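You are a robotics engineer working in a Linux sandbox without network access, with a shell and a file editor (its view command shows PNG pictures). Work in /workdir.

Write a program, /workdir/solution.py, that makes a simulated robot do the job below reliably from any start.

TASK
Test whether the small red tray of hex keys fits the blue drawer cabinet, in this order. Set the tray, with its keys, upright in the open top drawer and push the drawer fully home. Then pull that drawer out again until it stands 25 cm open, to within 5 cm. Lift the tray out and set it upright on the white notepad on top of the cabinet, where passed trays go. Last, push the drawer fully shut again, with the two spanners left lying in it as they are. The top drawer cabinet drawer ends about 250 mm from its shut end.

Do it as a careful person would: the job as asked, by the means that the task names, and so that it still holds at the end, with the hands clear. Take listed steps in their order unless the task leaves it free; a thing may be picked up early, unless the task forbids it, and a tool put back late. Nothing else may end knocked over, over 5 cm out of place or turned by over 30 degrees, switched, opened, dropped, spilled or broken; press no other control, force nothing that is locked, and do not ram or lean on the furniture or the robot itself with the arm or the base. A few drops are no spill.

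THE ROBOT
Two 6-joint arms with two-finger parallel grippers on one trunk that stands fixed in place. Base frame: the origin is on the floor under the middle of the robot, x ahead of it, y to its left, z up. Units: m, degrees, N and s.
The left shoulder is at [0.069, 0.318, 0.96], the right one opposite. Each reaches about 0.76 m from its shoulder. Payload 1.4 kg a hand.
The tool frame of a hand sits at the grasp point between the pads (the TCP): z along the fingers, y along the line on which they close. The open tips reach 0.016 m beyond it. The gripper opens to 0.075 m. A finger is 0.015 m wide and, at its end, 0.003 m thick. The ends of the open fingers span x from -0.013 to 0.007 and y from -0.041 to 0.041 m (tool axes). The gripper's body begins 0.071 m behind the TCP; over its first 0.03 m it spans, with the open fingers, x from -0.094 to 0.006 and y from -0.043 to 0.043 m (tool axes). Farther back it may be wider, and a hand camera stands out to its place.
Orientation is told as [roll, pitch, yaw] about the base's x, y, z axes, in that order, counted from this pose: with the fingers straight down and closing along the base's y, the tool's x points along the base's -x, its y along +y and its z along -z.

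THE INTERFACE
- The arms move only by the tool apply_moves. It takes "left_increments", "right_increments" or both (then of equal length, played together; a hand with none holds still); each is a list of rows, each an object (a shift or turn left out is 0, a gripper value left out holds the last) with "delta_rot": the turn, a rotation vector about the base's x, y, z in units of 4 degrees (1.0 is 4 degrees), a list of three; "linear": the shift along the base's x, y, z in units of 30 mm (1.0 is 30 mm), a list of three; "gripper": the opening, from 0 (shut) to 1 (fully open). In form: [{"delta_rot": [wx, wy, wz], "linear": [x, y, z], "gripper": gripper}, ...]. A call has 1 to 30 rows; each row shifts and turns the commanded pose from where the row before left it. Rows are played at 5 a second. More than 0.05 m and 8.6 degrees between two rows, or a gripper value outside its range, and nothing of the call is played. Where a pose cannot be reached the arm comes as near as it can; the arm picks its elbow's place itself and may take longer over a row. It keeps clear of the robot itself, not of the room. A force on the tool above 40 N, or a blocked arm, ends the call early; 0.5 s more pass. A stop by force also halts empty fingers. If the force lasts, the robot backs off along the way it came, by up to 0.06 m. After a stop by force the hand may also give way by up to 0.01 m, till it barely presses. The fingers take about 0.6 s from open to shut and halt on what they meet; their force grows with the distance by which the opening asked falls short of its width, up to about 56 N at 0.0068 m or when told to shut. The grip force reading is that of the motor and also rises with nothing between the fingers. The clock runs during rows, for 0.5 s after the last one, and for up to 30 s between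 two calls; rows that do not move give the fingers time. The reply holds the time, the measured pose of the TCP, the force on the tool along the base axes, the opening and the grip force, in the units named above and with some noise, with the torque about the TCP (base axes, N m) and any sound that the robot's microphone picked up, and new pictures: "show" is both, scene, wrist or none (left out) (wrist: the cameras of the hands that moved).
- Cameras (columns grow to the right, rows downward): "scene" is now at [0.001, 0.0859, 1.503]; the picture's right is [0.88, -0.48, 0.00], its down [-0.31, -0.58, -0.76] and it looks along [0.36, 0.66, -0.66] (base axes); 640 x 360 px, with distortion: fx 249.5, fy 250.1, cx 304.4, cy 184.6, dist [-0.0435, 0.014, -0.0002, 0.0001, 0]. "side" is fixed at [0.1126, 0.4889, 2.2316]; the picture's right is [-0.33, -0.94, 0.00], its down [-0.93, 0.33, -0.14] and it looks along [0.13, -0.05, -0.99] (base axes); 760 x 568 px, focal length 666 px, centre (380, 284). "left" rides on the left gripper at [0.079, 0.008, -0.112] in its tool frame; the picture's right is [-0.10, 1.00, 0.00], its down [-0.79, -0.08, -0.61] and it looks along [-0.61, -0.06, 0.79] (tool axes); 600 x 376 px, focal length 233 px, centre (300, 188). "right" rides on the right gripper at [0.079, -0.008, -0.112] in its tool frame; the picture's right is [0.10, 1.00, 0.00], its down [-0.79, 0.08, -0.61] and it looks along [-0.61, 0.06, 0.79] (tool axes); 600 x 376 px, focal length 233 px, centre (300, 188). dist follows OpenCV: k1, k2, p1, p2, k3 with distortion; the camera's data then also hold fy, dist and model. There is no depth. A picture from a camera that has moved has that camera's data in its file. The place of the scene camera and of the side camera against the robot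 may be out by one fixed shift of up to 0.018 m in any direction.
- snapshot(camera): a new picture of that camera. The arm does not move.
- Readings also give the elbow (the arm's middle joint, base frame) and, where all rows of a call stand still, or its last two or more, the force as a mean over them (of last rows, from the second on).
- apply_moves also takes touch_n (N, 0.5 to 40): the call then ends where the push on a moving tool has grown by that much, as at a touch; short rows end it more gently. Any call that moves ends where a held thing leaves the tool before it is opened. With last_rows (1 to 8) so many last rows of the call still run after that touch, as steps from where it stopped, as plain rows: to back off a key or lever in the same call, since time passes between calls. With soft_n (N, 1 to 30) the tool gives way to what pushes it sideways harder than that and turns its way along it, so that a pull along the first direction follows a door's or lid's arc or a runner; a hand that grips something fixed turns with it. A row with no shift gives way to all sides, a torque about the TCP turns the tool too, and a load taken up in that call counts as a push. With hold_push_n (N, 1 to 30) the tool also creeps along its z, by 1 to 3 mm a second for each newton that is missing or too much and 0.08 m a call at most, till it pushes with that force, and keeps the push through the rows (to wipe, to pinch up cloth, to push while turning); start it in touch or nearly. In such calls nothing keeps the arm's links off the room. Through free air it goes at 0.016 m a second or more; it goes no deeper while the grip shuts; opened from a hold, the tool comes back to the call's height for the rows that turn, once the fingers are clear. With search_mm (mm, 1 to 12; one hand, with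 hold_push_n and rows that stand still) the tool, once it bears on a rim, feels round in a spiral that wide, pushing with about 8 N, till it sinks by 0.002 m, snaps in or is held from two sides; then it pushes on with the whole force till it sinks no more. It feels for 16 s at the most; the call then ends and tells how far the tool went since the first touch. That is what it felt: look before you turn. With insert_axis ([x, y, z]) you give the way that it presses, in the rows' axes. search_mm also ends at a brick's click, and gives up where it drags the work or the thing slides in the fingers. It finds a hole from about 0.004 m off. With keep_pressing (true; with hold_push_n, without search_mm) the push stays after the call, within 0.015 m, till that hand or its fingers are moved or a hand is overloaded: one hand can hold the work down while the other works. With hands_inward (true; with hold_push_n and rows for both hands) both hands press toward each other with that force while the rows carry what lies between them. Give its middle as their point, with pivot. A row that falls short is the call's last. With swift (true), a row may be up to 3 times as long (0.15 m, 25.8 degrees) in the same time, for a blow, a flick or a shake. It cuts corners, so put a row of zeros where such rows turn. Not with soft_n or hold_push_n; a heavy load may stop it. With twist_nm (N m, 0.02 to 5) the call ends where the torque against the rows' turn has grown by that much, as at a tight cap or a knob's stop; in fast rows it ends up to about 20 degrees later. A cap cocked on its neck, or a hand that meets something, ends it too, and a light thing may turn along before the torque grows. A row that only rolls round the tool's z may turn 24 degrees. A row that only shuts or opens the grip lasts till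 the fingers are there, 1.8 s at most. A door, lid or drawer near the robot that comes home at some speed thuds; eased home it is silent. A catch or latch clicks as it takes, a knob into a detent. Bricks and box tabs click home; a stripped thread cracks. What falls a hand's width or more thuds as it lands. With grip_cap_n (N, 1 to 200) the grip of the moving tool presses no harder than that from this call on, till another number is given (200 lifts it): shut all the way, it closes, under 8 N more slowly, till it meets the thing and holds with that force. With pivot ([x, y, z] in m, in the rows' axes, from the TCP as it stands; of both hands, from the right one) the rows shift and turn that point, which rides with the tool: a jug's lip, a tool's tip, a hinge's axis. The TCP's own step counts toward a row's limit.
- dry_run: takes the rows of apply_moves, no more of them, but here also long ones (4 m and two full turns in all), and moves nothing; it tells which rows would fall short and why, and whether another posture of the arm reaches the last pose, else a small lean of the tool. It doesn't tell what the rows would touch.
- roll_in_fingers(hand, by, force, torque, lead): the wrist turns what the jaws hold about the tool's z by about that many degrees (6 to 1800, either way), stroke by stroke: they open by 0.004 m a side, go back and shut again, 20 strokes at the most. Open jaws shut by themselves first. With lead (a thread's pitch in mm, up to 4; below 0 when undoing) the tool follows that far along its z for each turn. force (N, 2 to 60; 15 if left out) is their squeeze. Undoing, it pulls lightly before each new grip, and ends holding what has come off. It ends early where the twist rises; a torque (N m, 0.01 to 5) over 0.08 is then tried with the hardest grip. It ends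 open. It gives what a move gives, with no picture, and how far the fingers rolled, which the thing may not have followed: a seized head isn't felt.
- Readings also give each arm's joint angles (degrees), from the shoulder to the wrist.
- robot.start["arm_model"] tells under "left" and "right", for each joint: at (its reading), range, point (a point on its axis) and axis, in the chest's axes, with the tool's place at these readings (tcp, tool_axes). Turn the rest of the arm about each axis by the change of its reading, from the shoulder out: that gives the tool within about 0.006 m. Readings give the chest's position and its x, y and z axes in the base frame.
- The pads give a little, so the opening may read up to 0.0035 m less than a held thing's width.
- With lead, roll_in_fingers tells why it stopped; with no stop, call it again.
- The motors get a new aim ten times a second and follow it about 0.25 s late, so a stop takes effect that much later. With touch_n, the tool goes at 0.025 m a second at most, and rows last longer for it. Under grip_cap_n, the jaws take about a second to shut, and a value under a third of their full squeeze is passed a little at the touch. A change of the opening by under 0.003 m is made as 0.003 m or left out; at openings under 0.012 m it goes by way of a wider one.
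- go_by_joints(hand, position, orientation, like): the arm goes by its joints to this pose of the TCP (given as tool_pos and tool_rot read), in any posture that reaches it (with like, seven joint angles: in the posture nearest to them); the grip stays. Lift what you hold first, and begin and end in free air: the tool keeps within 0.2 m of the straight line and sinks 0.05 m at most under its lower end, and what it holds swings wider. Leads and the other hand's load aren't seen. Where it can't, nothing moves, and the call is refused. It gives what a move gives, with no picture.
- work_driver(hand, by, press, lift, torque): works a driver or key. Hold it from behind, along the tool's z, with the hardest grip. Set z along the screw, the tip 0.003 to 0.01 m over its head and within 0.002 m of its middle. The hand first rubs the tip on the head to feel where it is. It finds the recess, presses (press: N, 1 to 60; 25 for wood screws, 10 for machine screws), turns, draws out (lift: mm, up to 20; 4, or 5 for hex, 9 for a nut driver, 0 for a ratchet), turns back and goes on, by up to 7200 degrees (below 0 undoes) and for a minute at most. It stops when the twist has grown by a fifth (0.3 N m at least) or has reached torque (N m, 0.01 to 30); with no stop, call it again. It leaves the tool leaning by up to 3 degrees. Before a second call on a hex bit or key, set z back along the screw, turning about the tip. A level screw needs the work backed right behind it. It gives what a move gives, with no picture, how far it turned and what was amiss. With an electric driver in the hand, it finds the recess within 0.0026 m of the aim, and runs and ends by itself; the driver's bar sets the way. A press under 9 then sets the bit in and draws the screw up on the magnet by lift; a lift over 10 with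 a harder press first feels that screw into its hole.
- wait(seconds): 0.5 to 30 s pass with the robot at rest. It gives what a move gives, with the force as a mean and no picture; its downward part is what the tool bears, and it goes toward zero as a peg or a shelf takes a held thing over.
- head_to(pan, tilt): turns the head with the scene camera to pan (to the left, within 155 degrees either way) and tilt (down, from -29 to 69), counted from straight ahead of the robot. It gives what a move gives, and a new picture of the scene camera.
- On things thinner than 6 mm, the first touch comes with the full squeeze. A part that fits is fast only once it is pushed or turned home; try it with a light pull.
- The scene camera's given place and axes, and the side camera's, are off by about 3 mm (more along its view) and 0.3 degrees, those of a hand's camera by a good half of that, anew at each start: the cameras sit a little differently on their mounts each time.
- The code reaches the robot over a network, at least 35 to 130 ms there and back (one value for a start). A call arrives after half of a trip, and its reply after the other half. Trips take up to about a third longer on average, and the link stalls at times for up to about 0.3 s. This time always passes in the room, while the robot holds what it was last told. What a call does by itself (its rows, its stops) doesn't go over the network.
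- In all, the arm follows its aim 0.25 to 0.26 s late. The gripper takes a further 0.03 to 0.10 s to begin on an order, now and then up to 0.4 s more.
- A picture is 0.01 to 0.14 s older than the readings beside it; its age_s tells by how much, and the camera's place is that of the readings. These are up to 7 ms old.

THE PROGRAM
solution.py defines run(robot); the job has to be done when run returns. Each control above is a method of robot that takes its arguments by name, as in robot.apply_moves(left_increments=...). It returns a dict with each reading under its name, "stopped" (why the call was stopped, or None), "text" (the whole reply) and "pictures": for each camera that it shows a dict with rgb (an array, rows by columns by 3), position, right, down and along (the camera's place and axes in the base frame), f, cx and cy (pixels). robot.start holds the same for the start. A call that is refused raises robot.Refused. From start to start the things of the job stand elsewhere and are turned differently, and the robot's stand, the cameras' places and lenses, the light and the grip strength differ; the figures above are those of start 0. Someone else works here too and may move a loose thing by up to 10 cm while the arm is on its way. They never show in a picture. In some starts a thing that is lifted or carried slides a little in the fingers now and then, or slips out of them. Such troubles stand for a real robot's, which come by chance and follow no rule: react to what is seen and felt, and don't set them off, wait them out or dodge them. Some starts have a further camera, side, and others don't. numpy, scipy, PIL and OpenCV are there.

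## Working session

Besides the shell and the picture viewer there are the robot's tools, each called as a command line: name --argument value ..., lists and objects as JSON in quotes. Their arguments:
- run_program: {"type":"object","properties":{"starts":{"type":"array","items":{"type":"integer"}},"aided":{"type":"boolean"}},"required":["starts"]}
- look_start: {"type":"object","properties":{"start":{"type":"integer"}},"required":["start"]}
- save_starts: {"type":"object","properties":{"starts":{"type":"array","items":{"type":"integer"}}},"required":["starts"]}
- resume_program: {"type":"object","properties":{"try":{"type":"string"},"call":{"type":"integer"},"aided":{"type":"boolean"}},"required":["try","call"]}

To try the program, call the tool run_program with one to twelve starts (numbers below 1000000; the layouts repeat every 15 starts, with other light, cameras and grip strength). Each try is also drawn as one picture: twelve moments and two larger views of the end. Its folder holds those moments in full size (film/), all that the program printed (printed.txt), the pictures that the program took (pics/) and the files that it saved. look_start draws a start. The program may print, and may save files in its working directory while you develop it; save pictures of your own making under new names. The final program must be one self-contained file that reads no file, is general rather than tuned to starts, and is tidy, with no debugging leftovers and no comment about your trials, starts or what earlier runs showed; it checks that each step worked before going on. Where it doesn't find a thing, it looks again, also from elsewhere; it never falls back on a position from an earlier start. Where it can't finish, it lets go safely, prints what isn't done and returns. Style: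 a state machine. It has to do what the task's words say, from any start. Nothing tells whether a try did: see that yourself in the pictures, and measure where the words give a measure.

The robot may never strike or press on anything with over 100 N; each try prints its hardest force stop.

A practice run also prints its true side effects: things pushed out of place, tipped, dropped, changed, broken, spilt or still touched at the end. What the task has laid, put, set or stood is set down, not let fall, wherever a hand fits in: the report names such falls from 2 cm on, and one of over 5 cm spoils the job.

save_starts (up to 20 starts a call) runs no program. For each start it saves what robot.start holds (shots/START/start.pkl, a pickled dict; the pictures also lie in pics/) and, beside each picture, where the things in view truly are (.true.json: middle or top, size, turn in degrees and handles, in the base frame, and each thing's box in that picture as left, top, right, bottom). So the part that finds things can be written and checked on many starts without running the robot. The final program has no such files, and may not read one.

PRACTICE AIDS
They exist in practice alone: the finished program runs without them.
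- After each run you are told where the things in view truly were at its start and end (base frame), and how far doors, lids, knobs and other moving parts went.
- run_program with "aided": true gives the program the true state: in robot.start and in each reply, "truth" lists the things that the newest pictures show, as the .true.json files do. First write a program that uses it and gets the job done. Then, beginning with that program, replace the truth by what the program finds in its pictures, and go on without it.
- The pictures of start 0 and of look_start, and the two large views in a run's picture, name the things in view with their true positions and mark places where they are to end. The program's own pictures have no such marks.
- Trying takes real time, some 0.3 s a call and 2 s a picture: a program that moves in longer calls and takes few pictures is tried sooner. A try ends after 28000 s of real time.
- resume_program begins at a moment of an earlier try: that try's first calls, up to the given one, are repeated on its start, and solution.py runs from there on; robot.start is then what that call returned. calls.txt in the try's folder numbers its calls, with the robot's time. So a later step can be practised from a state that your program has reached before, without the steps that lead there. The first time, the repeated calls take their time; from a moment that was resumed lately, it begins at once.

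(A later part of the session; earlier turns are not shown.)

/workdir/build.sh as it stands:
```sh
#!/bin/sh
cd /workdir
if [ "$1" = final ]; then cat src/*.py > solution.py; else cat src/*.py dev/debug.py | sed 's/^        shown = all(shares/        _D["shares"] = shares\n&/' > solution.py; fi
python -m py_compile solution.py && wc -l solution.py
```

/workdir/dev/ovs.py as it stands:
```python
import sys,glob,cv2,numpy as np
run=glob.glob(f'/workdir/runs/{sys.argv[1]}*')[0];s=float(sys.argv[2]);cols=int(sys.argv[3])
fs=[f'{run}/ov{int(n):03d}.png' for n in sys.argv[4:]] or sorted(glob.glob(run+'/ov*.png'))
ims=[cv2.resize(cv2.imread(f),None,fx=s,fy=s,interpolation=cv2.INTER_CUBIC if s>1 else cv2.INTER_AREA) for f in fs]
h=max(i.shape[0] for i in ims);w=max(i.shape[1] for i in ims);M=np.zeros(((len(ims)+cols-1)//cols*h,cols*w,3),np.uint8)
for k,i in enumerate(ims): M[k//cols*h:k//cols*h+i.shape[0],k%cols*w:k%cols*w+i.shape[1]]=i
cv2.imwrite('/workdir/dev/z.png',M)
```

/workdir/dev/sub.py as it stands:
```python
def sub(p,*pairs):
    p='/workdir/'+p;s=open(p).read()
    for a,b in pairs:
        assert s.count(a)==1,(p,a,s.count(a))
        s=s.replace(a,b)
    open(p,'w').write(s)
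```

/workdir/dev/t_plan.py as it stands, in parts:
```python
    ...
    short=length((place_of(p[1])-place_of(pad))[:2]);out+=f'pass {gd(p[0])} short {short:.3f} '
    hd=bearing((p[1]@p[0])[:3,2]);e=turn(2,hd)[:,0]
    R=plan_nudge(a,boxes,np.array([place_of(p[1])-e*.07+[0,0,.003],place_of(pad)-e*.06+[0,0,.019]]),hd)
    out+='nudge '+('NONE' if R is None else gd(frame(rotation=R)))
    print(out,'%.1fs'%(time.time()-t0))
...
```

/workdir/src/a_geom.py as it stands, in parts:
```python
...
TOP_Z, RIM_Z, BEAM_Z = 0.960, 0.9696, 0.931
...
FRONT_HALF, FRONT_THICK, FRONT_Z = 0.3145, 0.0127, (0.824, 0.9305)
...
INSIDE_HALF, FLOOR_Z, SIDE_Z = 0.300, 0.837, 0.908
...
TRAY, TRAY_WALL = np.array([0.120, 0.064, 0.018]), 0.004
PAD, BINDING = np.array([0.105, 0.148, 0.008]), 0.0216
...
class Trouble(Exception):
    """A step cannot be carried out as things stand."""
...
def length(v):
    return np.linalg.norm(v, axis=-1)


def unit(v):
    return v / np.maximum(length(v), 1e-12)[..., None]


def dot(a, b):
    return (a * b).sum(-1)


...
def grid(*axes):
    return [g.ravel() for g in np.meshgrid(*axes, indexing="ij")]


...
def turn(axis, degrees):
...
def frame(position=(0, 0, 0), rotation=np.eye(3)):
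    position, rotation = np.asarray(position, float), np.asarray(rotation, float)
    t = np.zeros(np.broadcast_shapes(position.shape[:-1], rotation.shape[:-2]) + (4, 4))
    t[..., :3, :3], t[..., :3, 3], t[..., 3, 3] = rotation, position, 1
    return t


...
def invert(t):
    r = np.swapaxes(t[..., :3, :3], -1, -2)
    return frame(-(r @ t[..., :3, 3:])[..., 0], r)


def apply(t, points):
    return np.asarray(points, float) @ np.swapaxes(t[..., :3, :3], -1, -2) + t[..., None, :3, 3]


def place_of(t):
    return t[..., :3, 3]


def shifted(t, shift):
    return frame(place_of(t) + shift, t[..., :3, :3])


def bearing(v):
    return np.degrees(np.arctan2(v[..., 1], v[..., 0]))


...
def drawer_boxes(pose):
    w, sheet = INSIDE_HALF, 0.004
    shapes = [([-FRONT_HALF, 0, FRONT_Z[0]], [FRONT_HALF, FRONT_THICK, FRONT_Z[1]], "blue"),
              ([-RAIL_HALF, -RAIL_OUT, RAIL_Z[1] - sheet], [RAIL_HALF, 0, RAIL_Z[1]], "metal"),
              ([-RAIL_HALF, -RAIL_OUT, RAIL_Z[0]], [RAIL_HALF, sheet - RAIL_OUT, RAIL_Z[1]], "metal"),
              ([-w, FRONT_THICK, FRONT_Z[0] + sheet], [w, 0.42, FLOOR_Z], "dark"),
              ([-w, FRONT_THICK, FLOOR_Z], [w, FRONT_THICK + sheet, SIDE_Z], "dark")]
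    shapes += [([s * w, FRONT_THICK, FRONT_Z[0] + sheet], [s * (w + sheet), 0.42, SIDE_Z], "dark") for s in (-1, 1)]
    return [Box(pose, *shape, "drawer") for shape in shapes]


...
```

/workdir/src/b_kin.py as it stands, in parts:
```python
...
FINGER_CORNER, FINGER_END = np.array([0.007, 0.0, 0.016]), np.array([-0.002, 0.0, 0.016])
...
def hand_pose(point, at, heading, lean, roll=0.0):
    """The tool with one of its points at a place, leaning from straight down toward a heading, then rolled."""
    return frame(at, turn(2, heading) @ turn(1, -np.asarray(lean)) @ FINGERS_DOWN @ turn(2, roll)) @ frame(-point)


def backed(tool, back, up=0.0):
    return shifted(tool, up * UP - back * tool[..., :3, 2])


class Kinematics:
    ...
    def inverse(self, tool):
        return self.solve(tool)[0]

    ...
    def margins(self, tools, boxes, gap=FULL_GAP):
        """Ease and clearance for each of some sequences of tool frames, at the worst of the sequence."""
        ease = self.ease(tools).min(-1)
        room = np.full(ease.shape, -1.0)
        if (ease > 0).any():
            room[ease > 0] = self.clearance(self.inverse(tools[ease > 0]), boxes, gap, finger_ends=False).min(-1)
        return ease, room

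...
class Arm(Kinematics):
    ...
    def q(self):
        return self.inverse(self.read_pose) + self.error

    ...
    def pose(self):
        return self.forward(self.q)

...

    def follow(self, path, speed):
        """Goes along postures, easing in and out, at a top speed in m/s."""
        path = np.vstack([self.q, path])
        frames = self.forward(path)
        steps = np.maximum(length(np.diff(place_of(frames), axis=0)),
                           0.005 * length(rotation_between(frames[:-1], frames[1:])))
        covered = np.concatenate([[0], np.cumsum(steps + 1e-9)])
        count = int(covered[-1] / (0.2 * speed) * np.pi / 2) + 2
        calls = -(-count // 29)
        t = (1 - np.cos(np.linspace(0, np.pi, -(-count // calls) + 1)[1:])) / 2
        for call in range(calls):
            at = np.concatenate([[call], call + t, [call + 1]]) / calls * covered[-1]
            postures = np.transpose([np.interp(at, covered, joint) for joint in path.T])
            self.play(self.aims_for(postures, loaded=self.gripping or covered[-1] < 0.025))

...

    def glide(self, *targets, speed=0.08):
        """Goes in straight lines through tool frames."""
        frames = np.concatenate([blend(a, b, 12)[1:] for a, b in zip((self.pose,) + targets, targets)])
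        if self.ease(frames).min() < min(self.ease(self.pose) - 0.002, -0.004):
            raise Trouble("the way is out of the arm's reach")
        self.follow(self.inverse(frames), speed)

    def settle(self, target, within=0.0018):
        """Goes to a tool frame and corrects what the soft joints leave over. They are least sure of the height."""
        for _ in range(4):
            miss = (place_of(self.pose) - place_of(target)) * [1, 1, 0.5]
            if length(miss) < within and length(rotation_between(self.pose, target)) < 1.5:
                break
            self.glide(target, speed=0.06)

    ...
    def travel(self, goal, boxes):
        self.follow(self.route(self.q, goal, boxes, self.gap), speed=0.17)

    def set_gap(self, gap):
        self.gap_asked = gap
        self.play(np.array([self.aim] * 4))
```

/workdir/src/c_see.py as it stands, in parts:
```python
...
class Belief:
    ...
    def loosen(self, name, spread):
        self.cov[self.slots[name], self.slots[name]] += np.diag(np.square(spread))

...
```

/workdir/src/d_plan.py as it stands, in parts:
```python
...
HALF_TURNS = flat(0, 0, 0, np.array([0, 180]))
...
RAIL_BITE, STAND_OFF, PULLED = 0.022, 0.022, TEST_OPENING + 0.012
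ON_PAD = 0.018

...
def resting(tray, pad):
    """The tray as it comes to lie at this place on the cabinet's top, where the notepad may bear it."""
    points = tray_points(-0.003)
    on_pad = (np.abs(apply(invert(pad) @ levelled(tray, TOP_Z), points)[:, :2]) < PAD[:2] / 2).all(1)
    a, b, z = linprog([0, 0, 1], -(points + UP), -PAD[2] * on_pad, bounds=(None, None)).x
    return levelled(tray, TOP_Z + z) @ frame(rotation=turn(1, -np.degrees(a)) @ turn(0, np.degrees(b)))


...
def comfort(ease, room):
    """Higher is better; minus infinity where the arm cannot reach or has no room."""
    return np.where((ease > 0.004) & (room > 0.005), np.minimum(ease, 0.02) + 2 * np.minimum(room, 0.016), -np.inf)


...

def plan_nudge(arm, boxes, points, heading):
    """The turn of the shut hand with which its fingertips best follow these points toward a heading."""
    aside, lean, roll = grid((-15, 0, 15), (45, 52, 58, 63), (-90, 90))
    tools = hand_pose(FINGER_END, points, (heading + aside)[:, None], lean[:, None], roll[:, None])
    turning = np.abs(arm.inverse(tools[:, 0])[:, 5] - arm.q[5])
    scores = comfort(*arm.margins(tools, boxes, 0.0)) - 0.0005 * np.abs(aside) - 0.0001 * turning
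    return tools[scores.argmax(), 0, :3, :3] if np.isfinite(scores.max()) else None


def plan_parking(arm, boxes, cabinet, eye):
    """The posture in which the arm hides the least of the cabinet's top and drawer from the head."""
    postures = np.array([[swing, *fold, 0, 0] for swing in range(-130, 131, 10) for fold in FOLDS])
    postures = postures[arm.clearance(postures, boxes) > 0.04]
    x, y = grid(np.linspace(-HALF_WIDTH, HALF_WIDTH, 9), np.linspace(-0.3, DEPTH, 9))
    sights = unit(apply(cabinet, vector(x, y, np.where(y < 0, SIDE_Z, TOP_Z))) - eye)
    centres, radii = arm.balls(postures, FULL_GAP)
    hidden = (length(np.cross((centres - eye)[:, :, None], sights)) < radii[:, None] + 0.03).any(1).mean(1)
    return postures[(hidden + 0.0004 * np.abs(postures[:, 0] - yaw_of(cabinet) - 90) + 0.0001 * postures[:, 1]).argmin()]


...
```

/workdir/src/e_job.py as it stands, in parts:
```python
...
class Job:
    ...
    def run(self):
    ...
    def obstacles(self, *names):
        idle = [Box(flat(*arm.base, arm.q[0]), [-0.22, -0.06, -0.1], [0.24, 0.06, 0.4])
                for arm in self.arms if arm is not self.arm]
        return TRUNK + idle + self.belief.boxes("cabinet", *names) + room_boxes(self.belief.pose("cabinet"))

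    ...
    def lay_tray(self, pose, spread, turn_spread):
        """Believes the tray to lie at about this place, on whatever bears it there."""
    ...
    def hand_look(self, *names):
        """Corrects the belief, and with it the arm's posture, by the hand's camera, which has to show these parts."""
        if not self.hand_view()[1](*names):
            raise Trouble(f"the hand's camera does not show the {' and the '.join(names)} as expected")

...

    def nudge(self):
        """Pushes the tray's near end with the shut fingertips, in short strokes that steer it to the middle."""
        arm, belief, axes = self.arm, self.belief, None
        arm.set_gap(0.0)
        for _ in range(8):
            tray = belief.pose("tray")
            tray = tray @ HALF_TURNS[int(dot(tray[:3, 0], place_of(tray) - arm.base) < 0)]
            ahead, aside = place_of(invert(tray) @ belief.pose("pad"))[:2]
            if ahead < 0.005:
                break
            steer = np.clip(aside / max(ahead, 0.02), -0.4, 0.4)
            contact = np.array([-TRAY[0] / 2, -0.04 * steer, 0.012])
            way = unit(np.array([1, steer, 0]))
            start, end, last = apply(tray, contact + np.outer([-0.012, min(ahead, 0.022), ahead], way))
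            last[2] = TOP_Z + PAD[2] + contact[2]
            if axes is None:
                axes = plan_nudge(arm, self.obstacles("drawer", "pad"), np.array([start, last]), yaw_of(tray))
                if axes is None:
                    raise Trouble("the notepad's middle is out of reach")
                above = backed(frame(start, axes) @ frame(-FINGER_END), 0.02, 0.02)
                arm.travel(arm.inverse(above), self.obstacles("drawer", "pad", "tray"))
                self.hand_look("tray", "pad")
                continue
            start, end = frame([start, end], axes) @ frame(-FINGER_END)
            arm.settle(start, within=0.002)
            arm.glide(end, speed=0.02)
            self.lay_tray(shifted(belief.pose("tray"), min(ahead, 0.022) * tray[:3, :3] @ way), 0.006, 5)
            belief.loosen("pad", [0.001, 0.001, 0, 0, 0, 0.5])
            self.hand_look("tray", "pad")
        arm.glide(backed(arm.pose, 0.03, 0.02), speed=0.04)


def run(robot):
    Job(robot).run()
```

View /workdir/runs/011_start1/film.png

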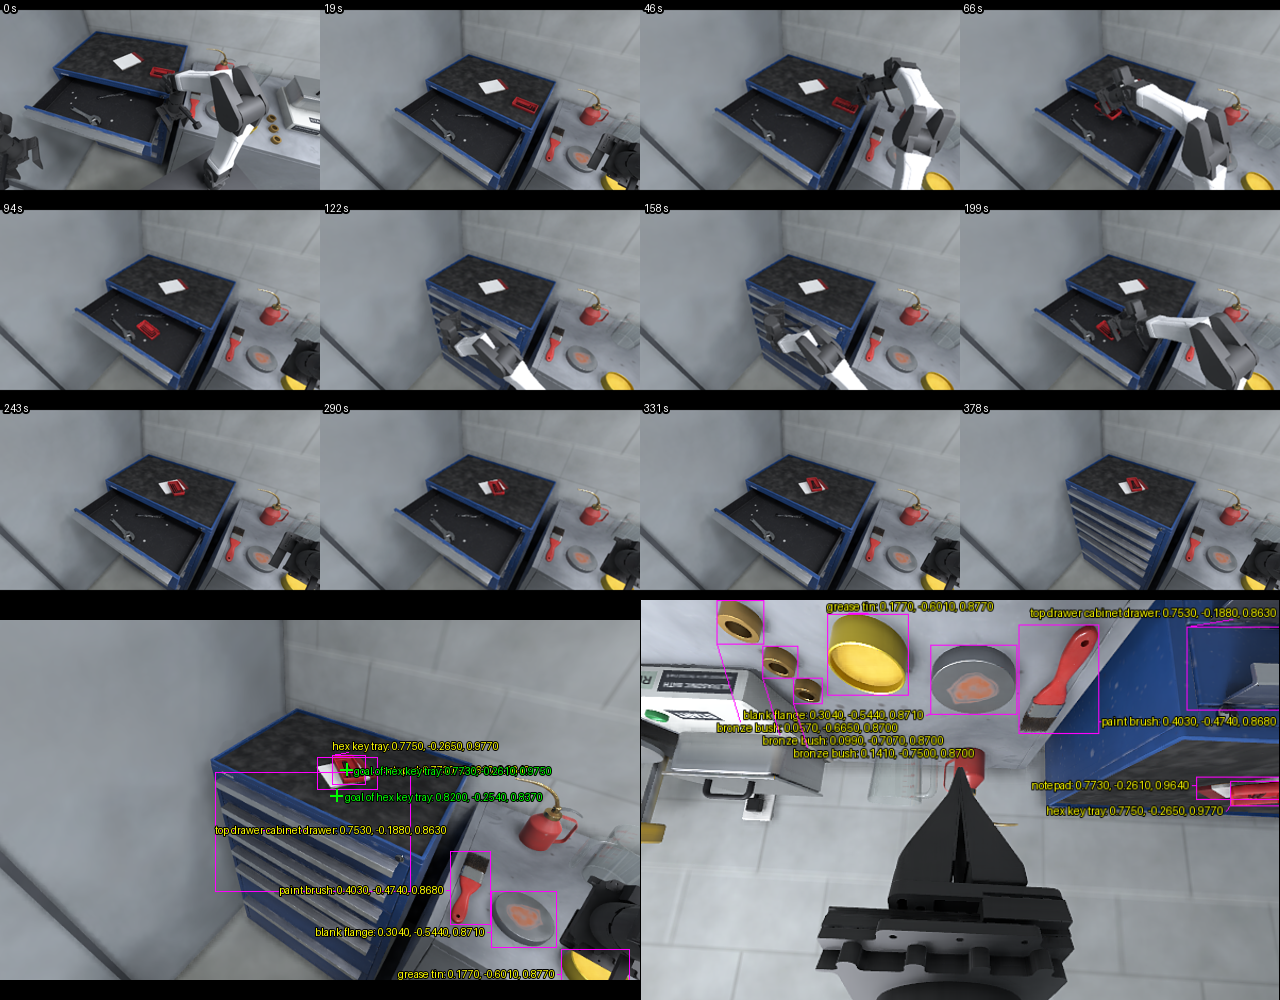

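```bash
cd /workdir && python dev/ovs.py 011_start1 1.1 2 27 29 30 40
```

```text
(no output)
```

View /workdir/dev/z.png

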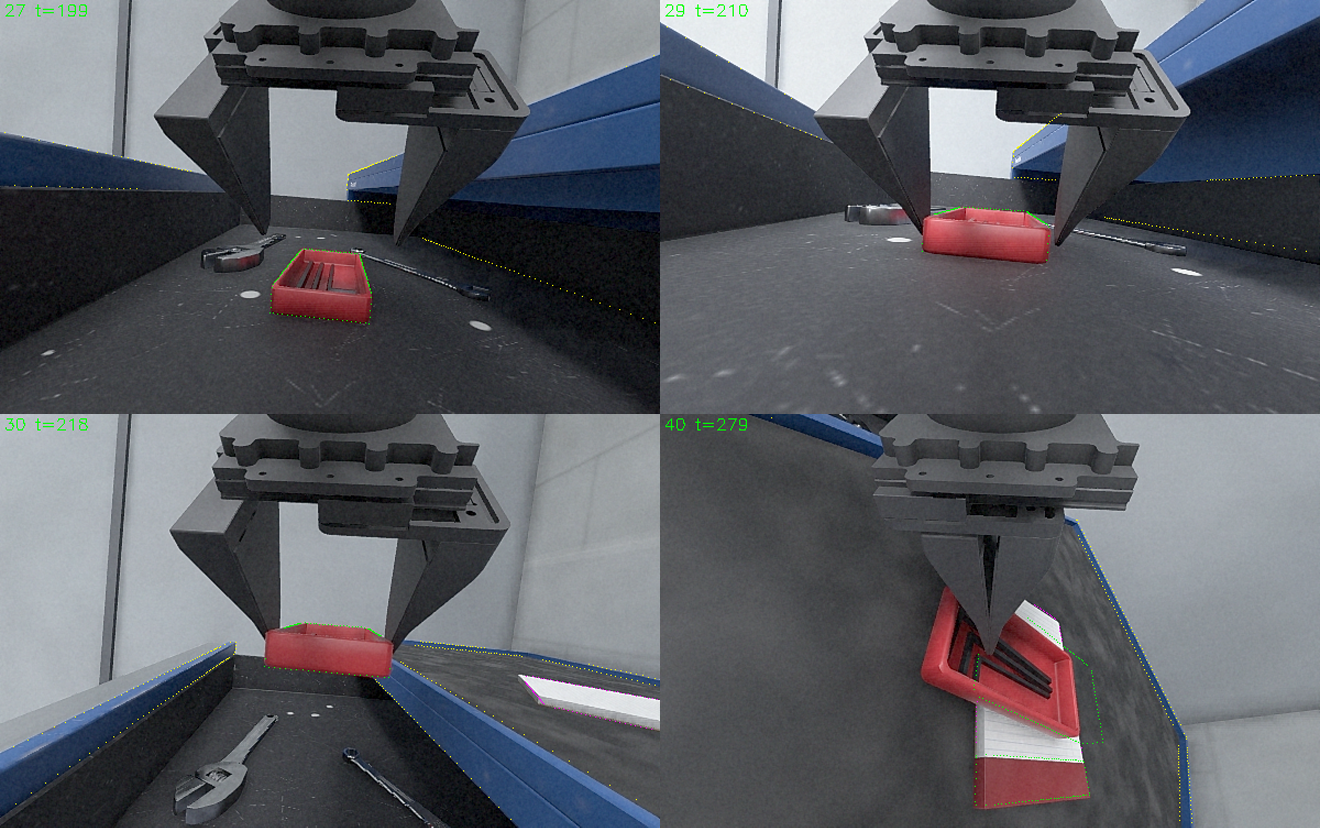

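```bash
cd /workdir && python - <<'EOF'
exec(open('dev/sub.py').read())
sub('src/a_geom.py',
('''              ([-w, FRONT_THICK, FLOOR_Z], [w, FRONT_THICK + sheet, SIDE_Z], "dark")]''',
'''              ([-w, FRONT_THICK, FLOOR_Z], [w, FRONT_THICK + sheet, SIDE_Z], "dark"),
              ([-w, 0.39, FLOOR_Z], [w, 0.42, BEAM_Z], "mixed")]'''))
sub('src/b_kin.py',
("    def follow(self, path, speed):","    def follow(self, path, speed, correcting=False):"),
("loaded=self.gripping or covered[-1] < 0.025))","loaded=self.gripping or (correcting and covered[-1] < 0.015)))"),
("    def glide(self, *targets, speed=0.08):","    def glide(self, *targets, speed=0.08, correcting=False):"),
("        self.follow(self.inverse(frames), speed)","        self.follow(self.inverse(frames), speed, correcting)"),
("            self.glide(target, speed=0.06)","            self.glide(target, speed=0.06, correcting=True)"))
s=open('src/e_job.py').read()
a=s.index("    def nudge(self):"); b=s.index("def run(robot)")
s=s[:a]+'''    def nudge(self):
        """Pushes the tray's near end with the shut fingertips, in short strokes that steer it to the middle."""
        arm, belief = self.arm, self.belief
        stroke = plan_stroke(arm, belief.pose("tray"), belief.pose("pad"))
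        axes = plan_nudge(arm, self.obstacles("drawer", "pad"), stroke)
        arm.set_gap(0.0)
        for count in range(6):
            start, end, _ = frame(stroke, axes) @ frame(-FINGER_END)
            if count == 0:
                arm.travel(arm.inverse(backed(start, 0.02, 0.02)), self.obstacles("drawer", "pad", "tray"))
            else:
                arm.settle(start)
                arm.glide(end, speed=0.02)
                arm.glide(backed(arm.pose, 0.006, 0.012), backed(arm.pose, 0.02, 0.012), speed=0.04)
                way = stroke[1] - stroke[0]
                self.lay_tray(shifted(belief.pose("tray"), way - RUN_UP * unit(way)), 0.006, 5)
            belief.loosen("pad", [0.001, 0.001, 0, 0, 0, 0.5])
            self.hand_look("tray", "pad")
            stroke = plan_stroke(arm, belief.pose("tray"), belief.pose("pad"))
            if length(stroke[1] - stroke[0]) < RUN_UP + 0.008:
                break


'''+s[b:]
open('src/e_job.py','w').write(s)
s=open('src/d_plan.py').read()
a=s.index("def plan_nudge("); b=s.index("def plan_parking")
s=s[:a]+'''def plan_stroke(arm, tray, pad):
    """Where the fingertips start and end the next push on the tray, and where they will be after the last one."""
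    tray = tray @ HALF_TURNS[int(dot(tray[:3, 0], place_of(tray) - arm.base) < 0)]
    ahead, aside = np.maximum(place_of(invert(tray) @ pad)[:2], [0, -np.inf])
    steer = np.clip(aside / max(ahead, 0.02), -0.4, 0.4)
    contact = np.array([-TRAY[0] / 2, -0.04 * steer, PUSH_HEIGHT])
    stroke = apply(tray, contact + np.outer([-RUN_UP, min(ahead, 0.03), ahead], unit(np.array([1, steer, 0]))))
    stroke[2, 2] = TOP_Z + PAD[2] + PUSH_HEIGHT
    return stroke


def plan_nudge(arm, boxes, stroke):
    """The turn of the shut hand with which its fingertips best follow these points."""
    aside, lean, roll = grid((-15, 0, 15), (45, 52, 58, 63), (-90, 90))
    tools = hand_pose(FINGER_END, stroke, (bearing(stroke[1] - stroke[0]) + aside)[:, None], lean[:, None], roll[:, None])
    turning = np.abs(arm.inverse(tools[:, 0])[:, 5] - arm.q[5])
    scores = comfort(*arm.margins(tools, boxes, 0.0)) - 0.0005 * np.abs(aside) - 0.0001 * turning
    if not np.isfinite(scores.max()):
        raise Trouble("the notepad's middle is out of reach")
    return tools[scores.argmax(), 0, :3, :3]


'''+s[b:]
s=s.replace("ON_PAD = 0.018","PUSH_HEIGHT, RUN_UP, ON_PAD = 0.008, 0.012, 0.018")
open('src/d_plan.py','w').write(s)
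sub('dev/t_plan.py',('''    hd=bearing((p[1]@p[0])[:3,2]);e=turn(2,hd)[:,0]
    R=plan_nudge(a,boxes,np.array([place_of(p[1])-e*.07+[0,0,.003],place_of(pad)-e*.06+[0,0,.019]]),hd)
''','''    try: R=plan_nudge(a,boxes,plan_stroke(a,resting(p[1],pad),pad))
    except Trouble: R=None
'''))
EOF
python dev/t_plan.py 0 3 9 14 | tail -4; ./build.sh
```

```text
 0 D0.642 TURN (0.058 L43) [0.221 0.055 0.   ]->[ 0.221  0.083 45.   ] stow (0.000 L50) [  0.105  -0.085 150.   ] pass (0.000 L50) short 0.008 nudge (0.002 L45) 7.9s
 3 D0.760 stow (0.022 L50) [  0.045  -0.085 -10.   ] pass (0.040 L50) short 0.088 nudge (0.013 L52) 8.5s
 9 D0.763 TURN (0.058 L43) [0.255 0.163 0.   ]->[  0.235   0.143 -15.   ] stow (0.022 L50) [  0.045  -0.085 -10.   ] pass (0.040 L50) short 0.092 nudge (0.015 L58) 9.3s
14 D0.736 stow (0.022 L50) [  0.045  -0.085 -10.   ] pass (0.040 L50) short 0.064 nudge (0.011 L52) 8.7s
1476 solution.py
```

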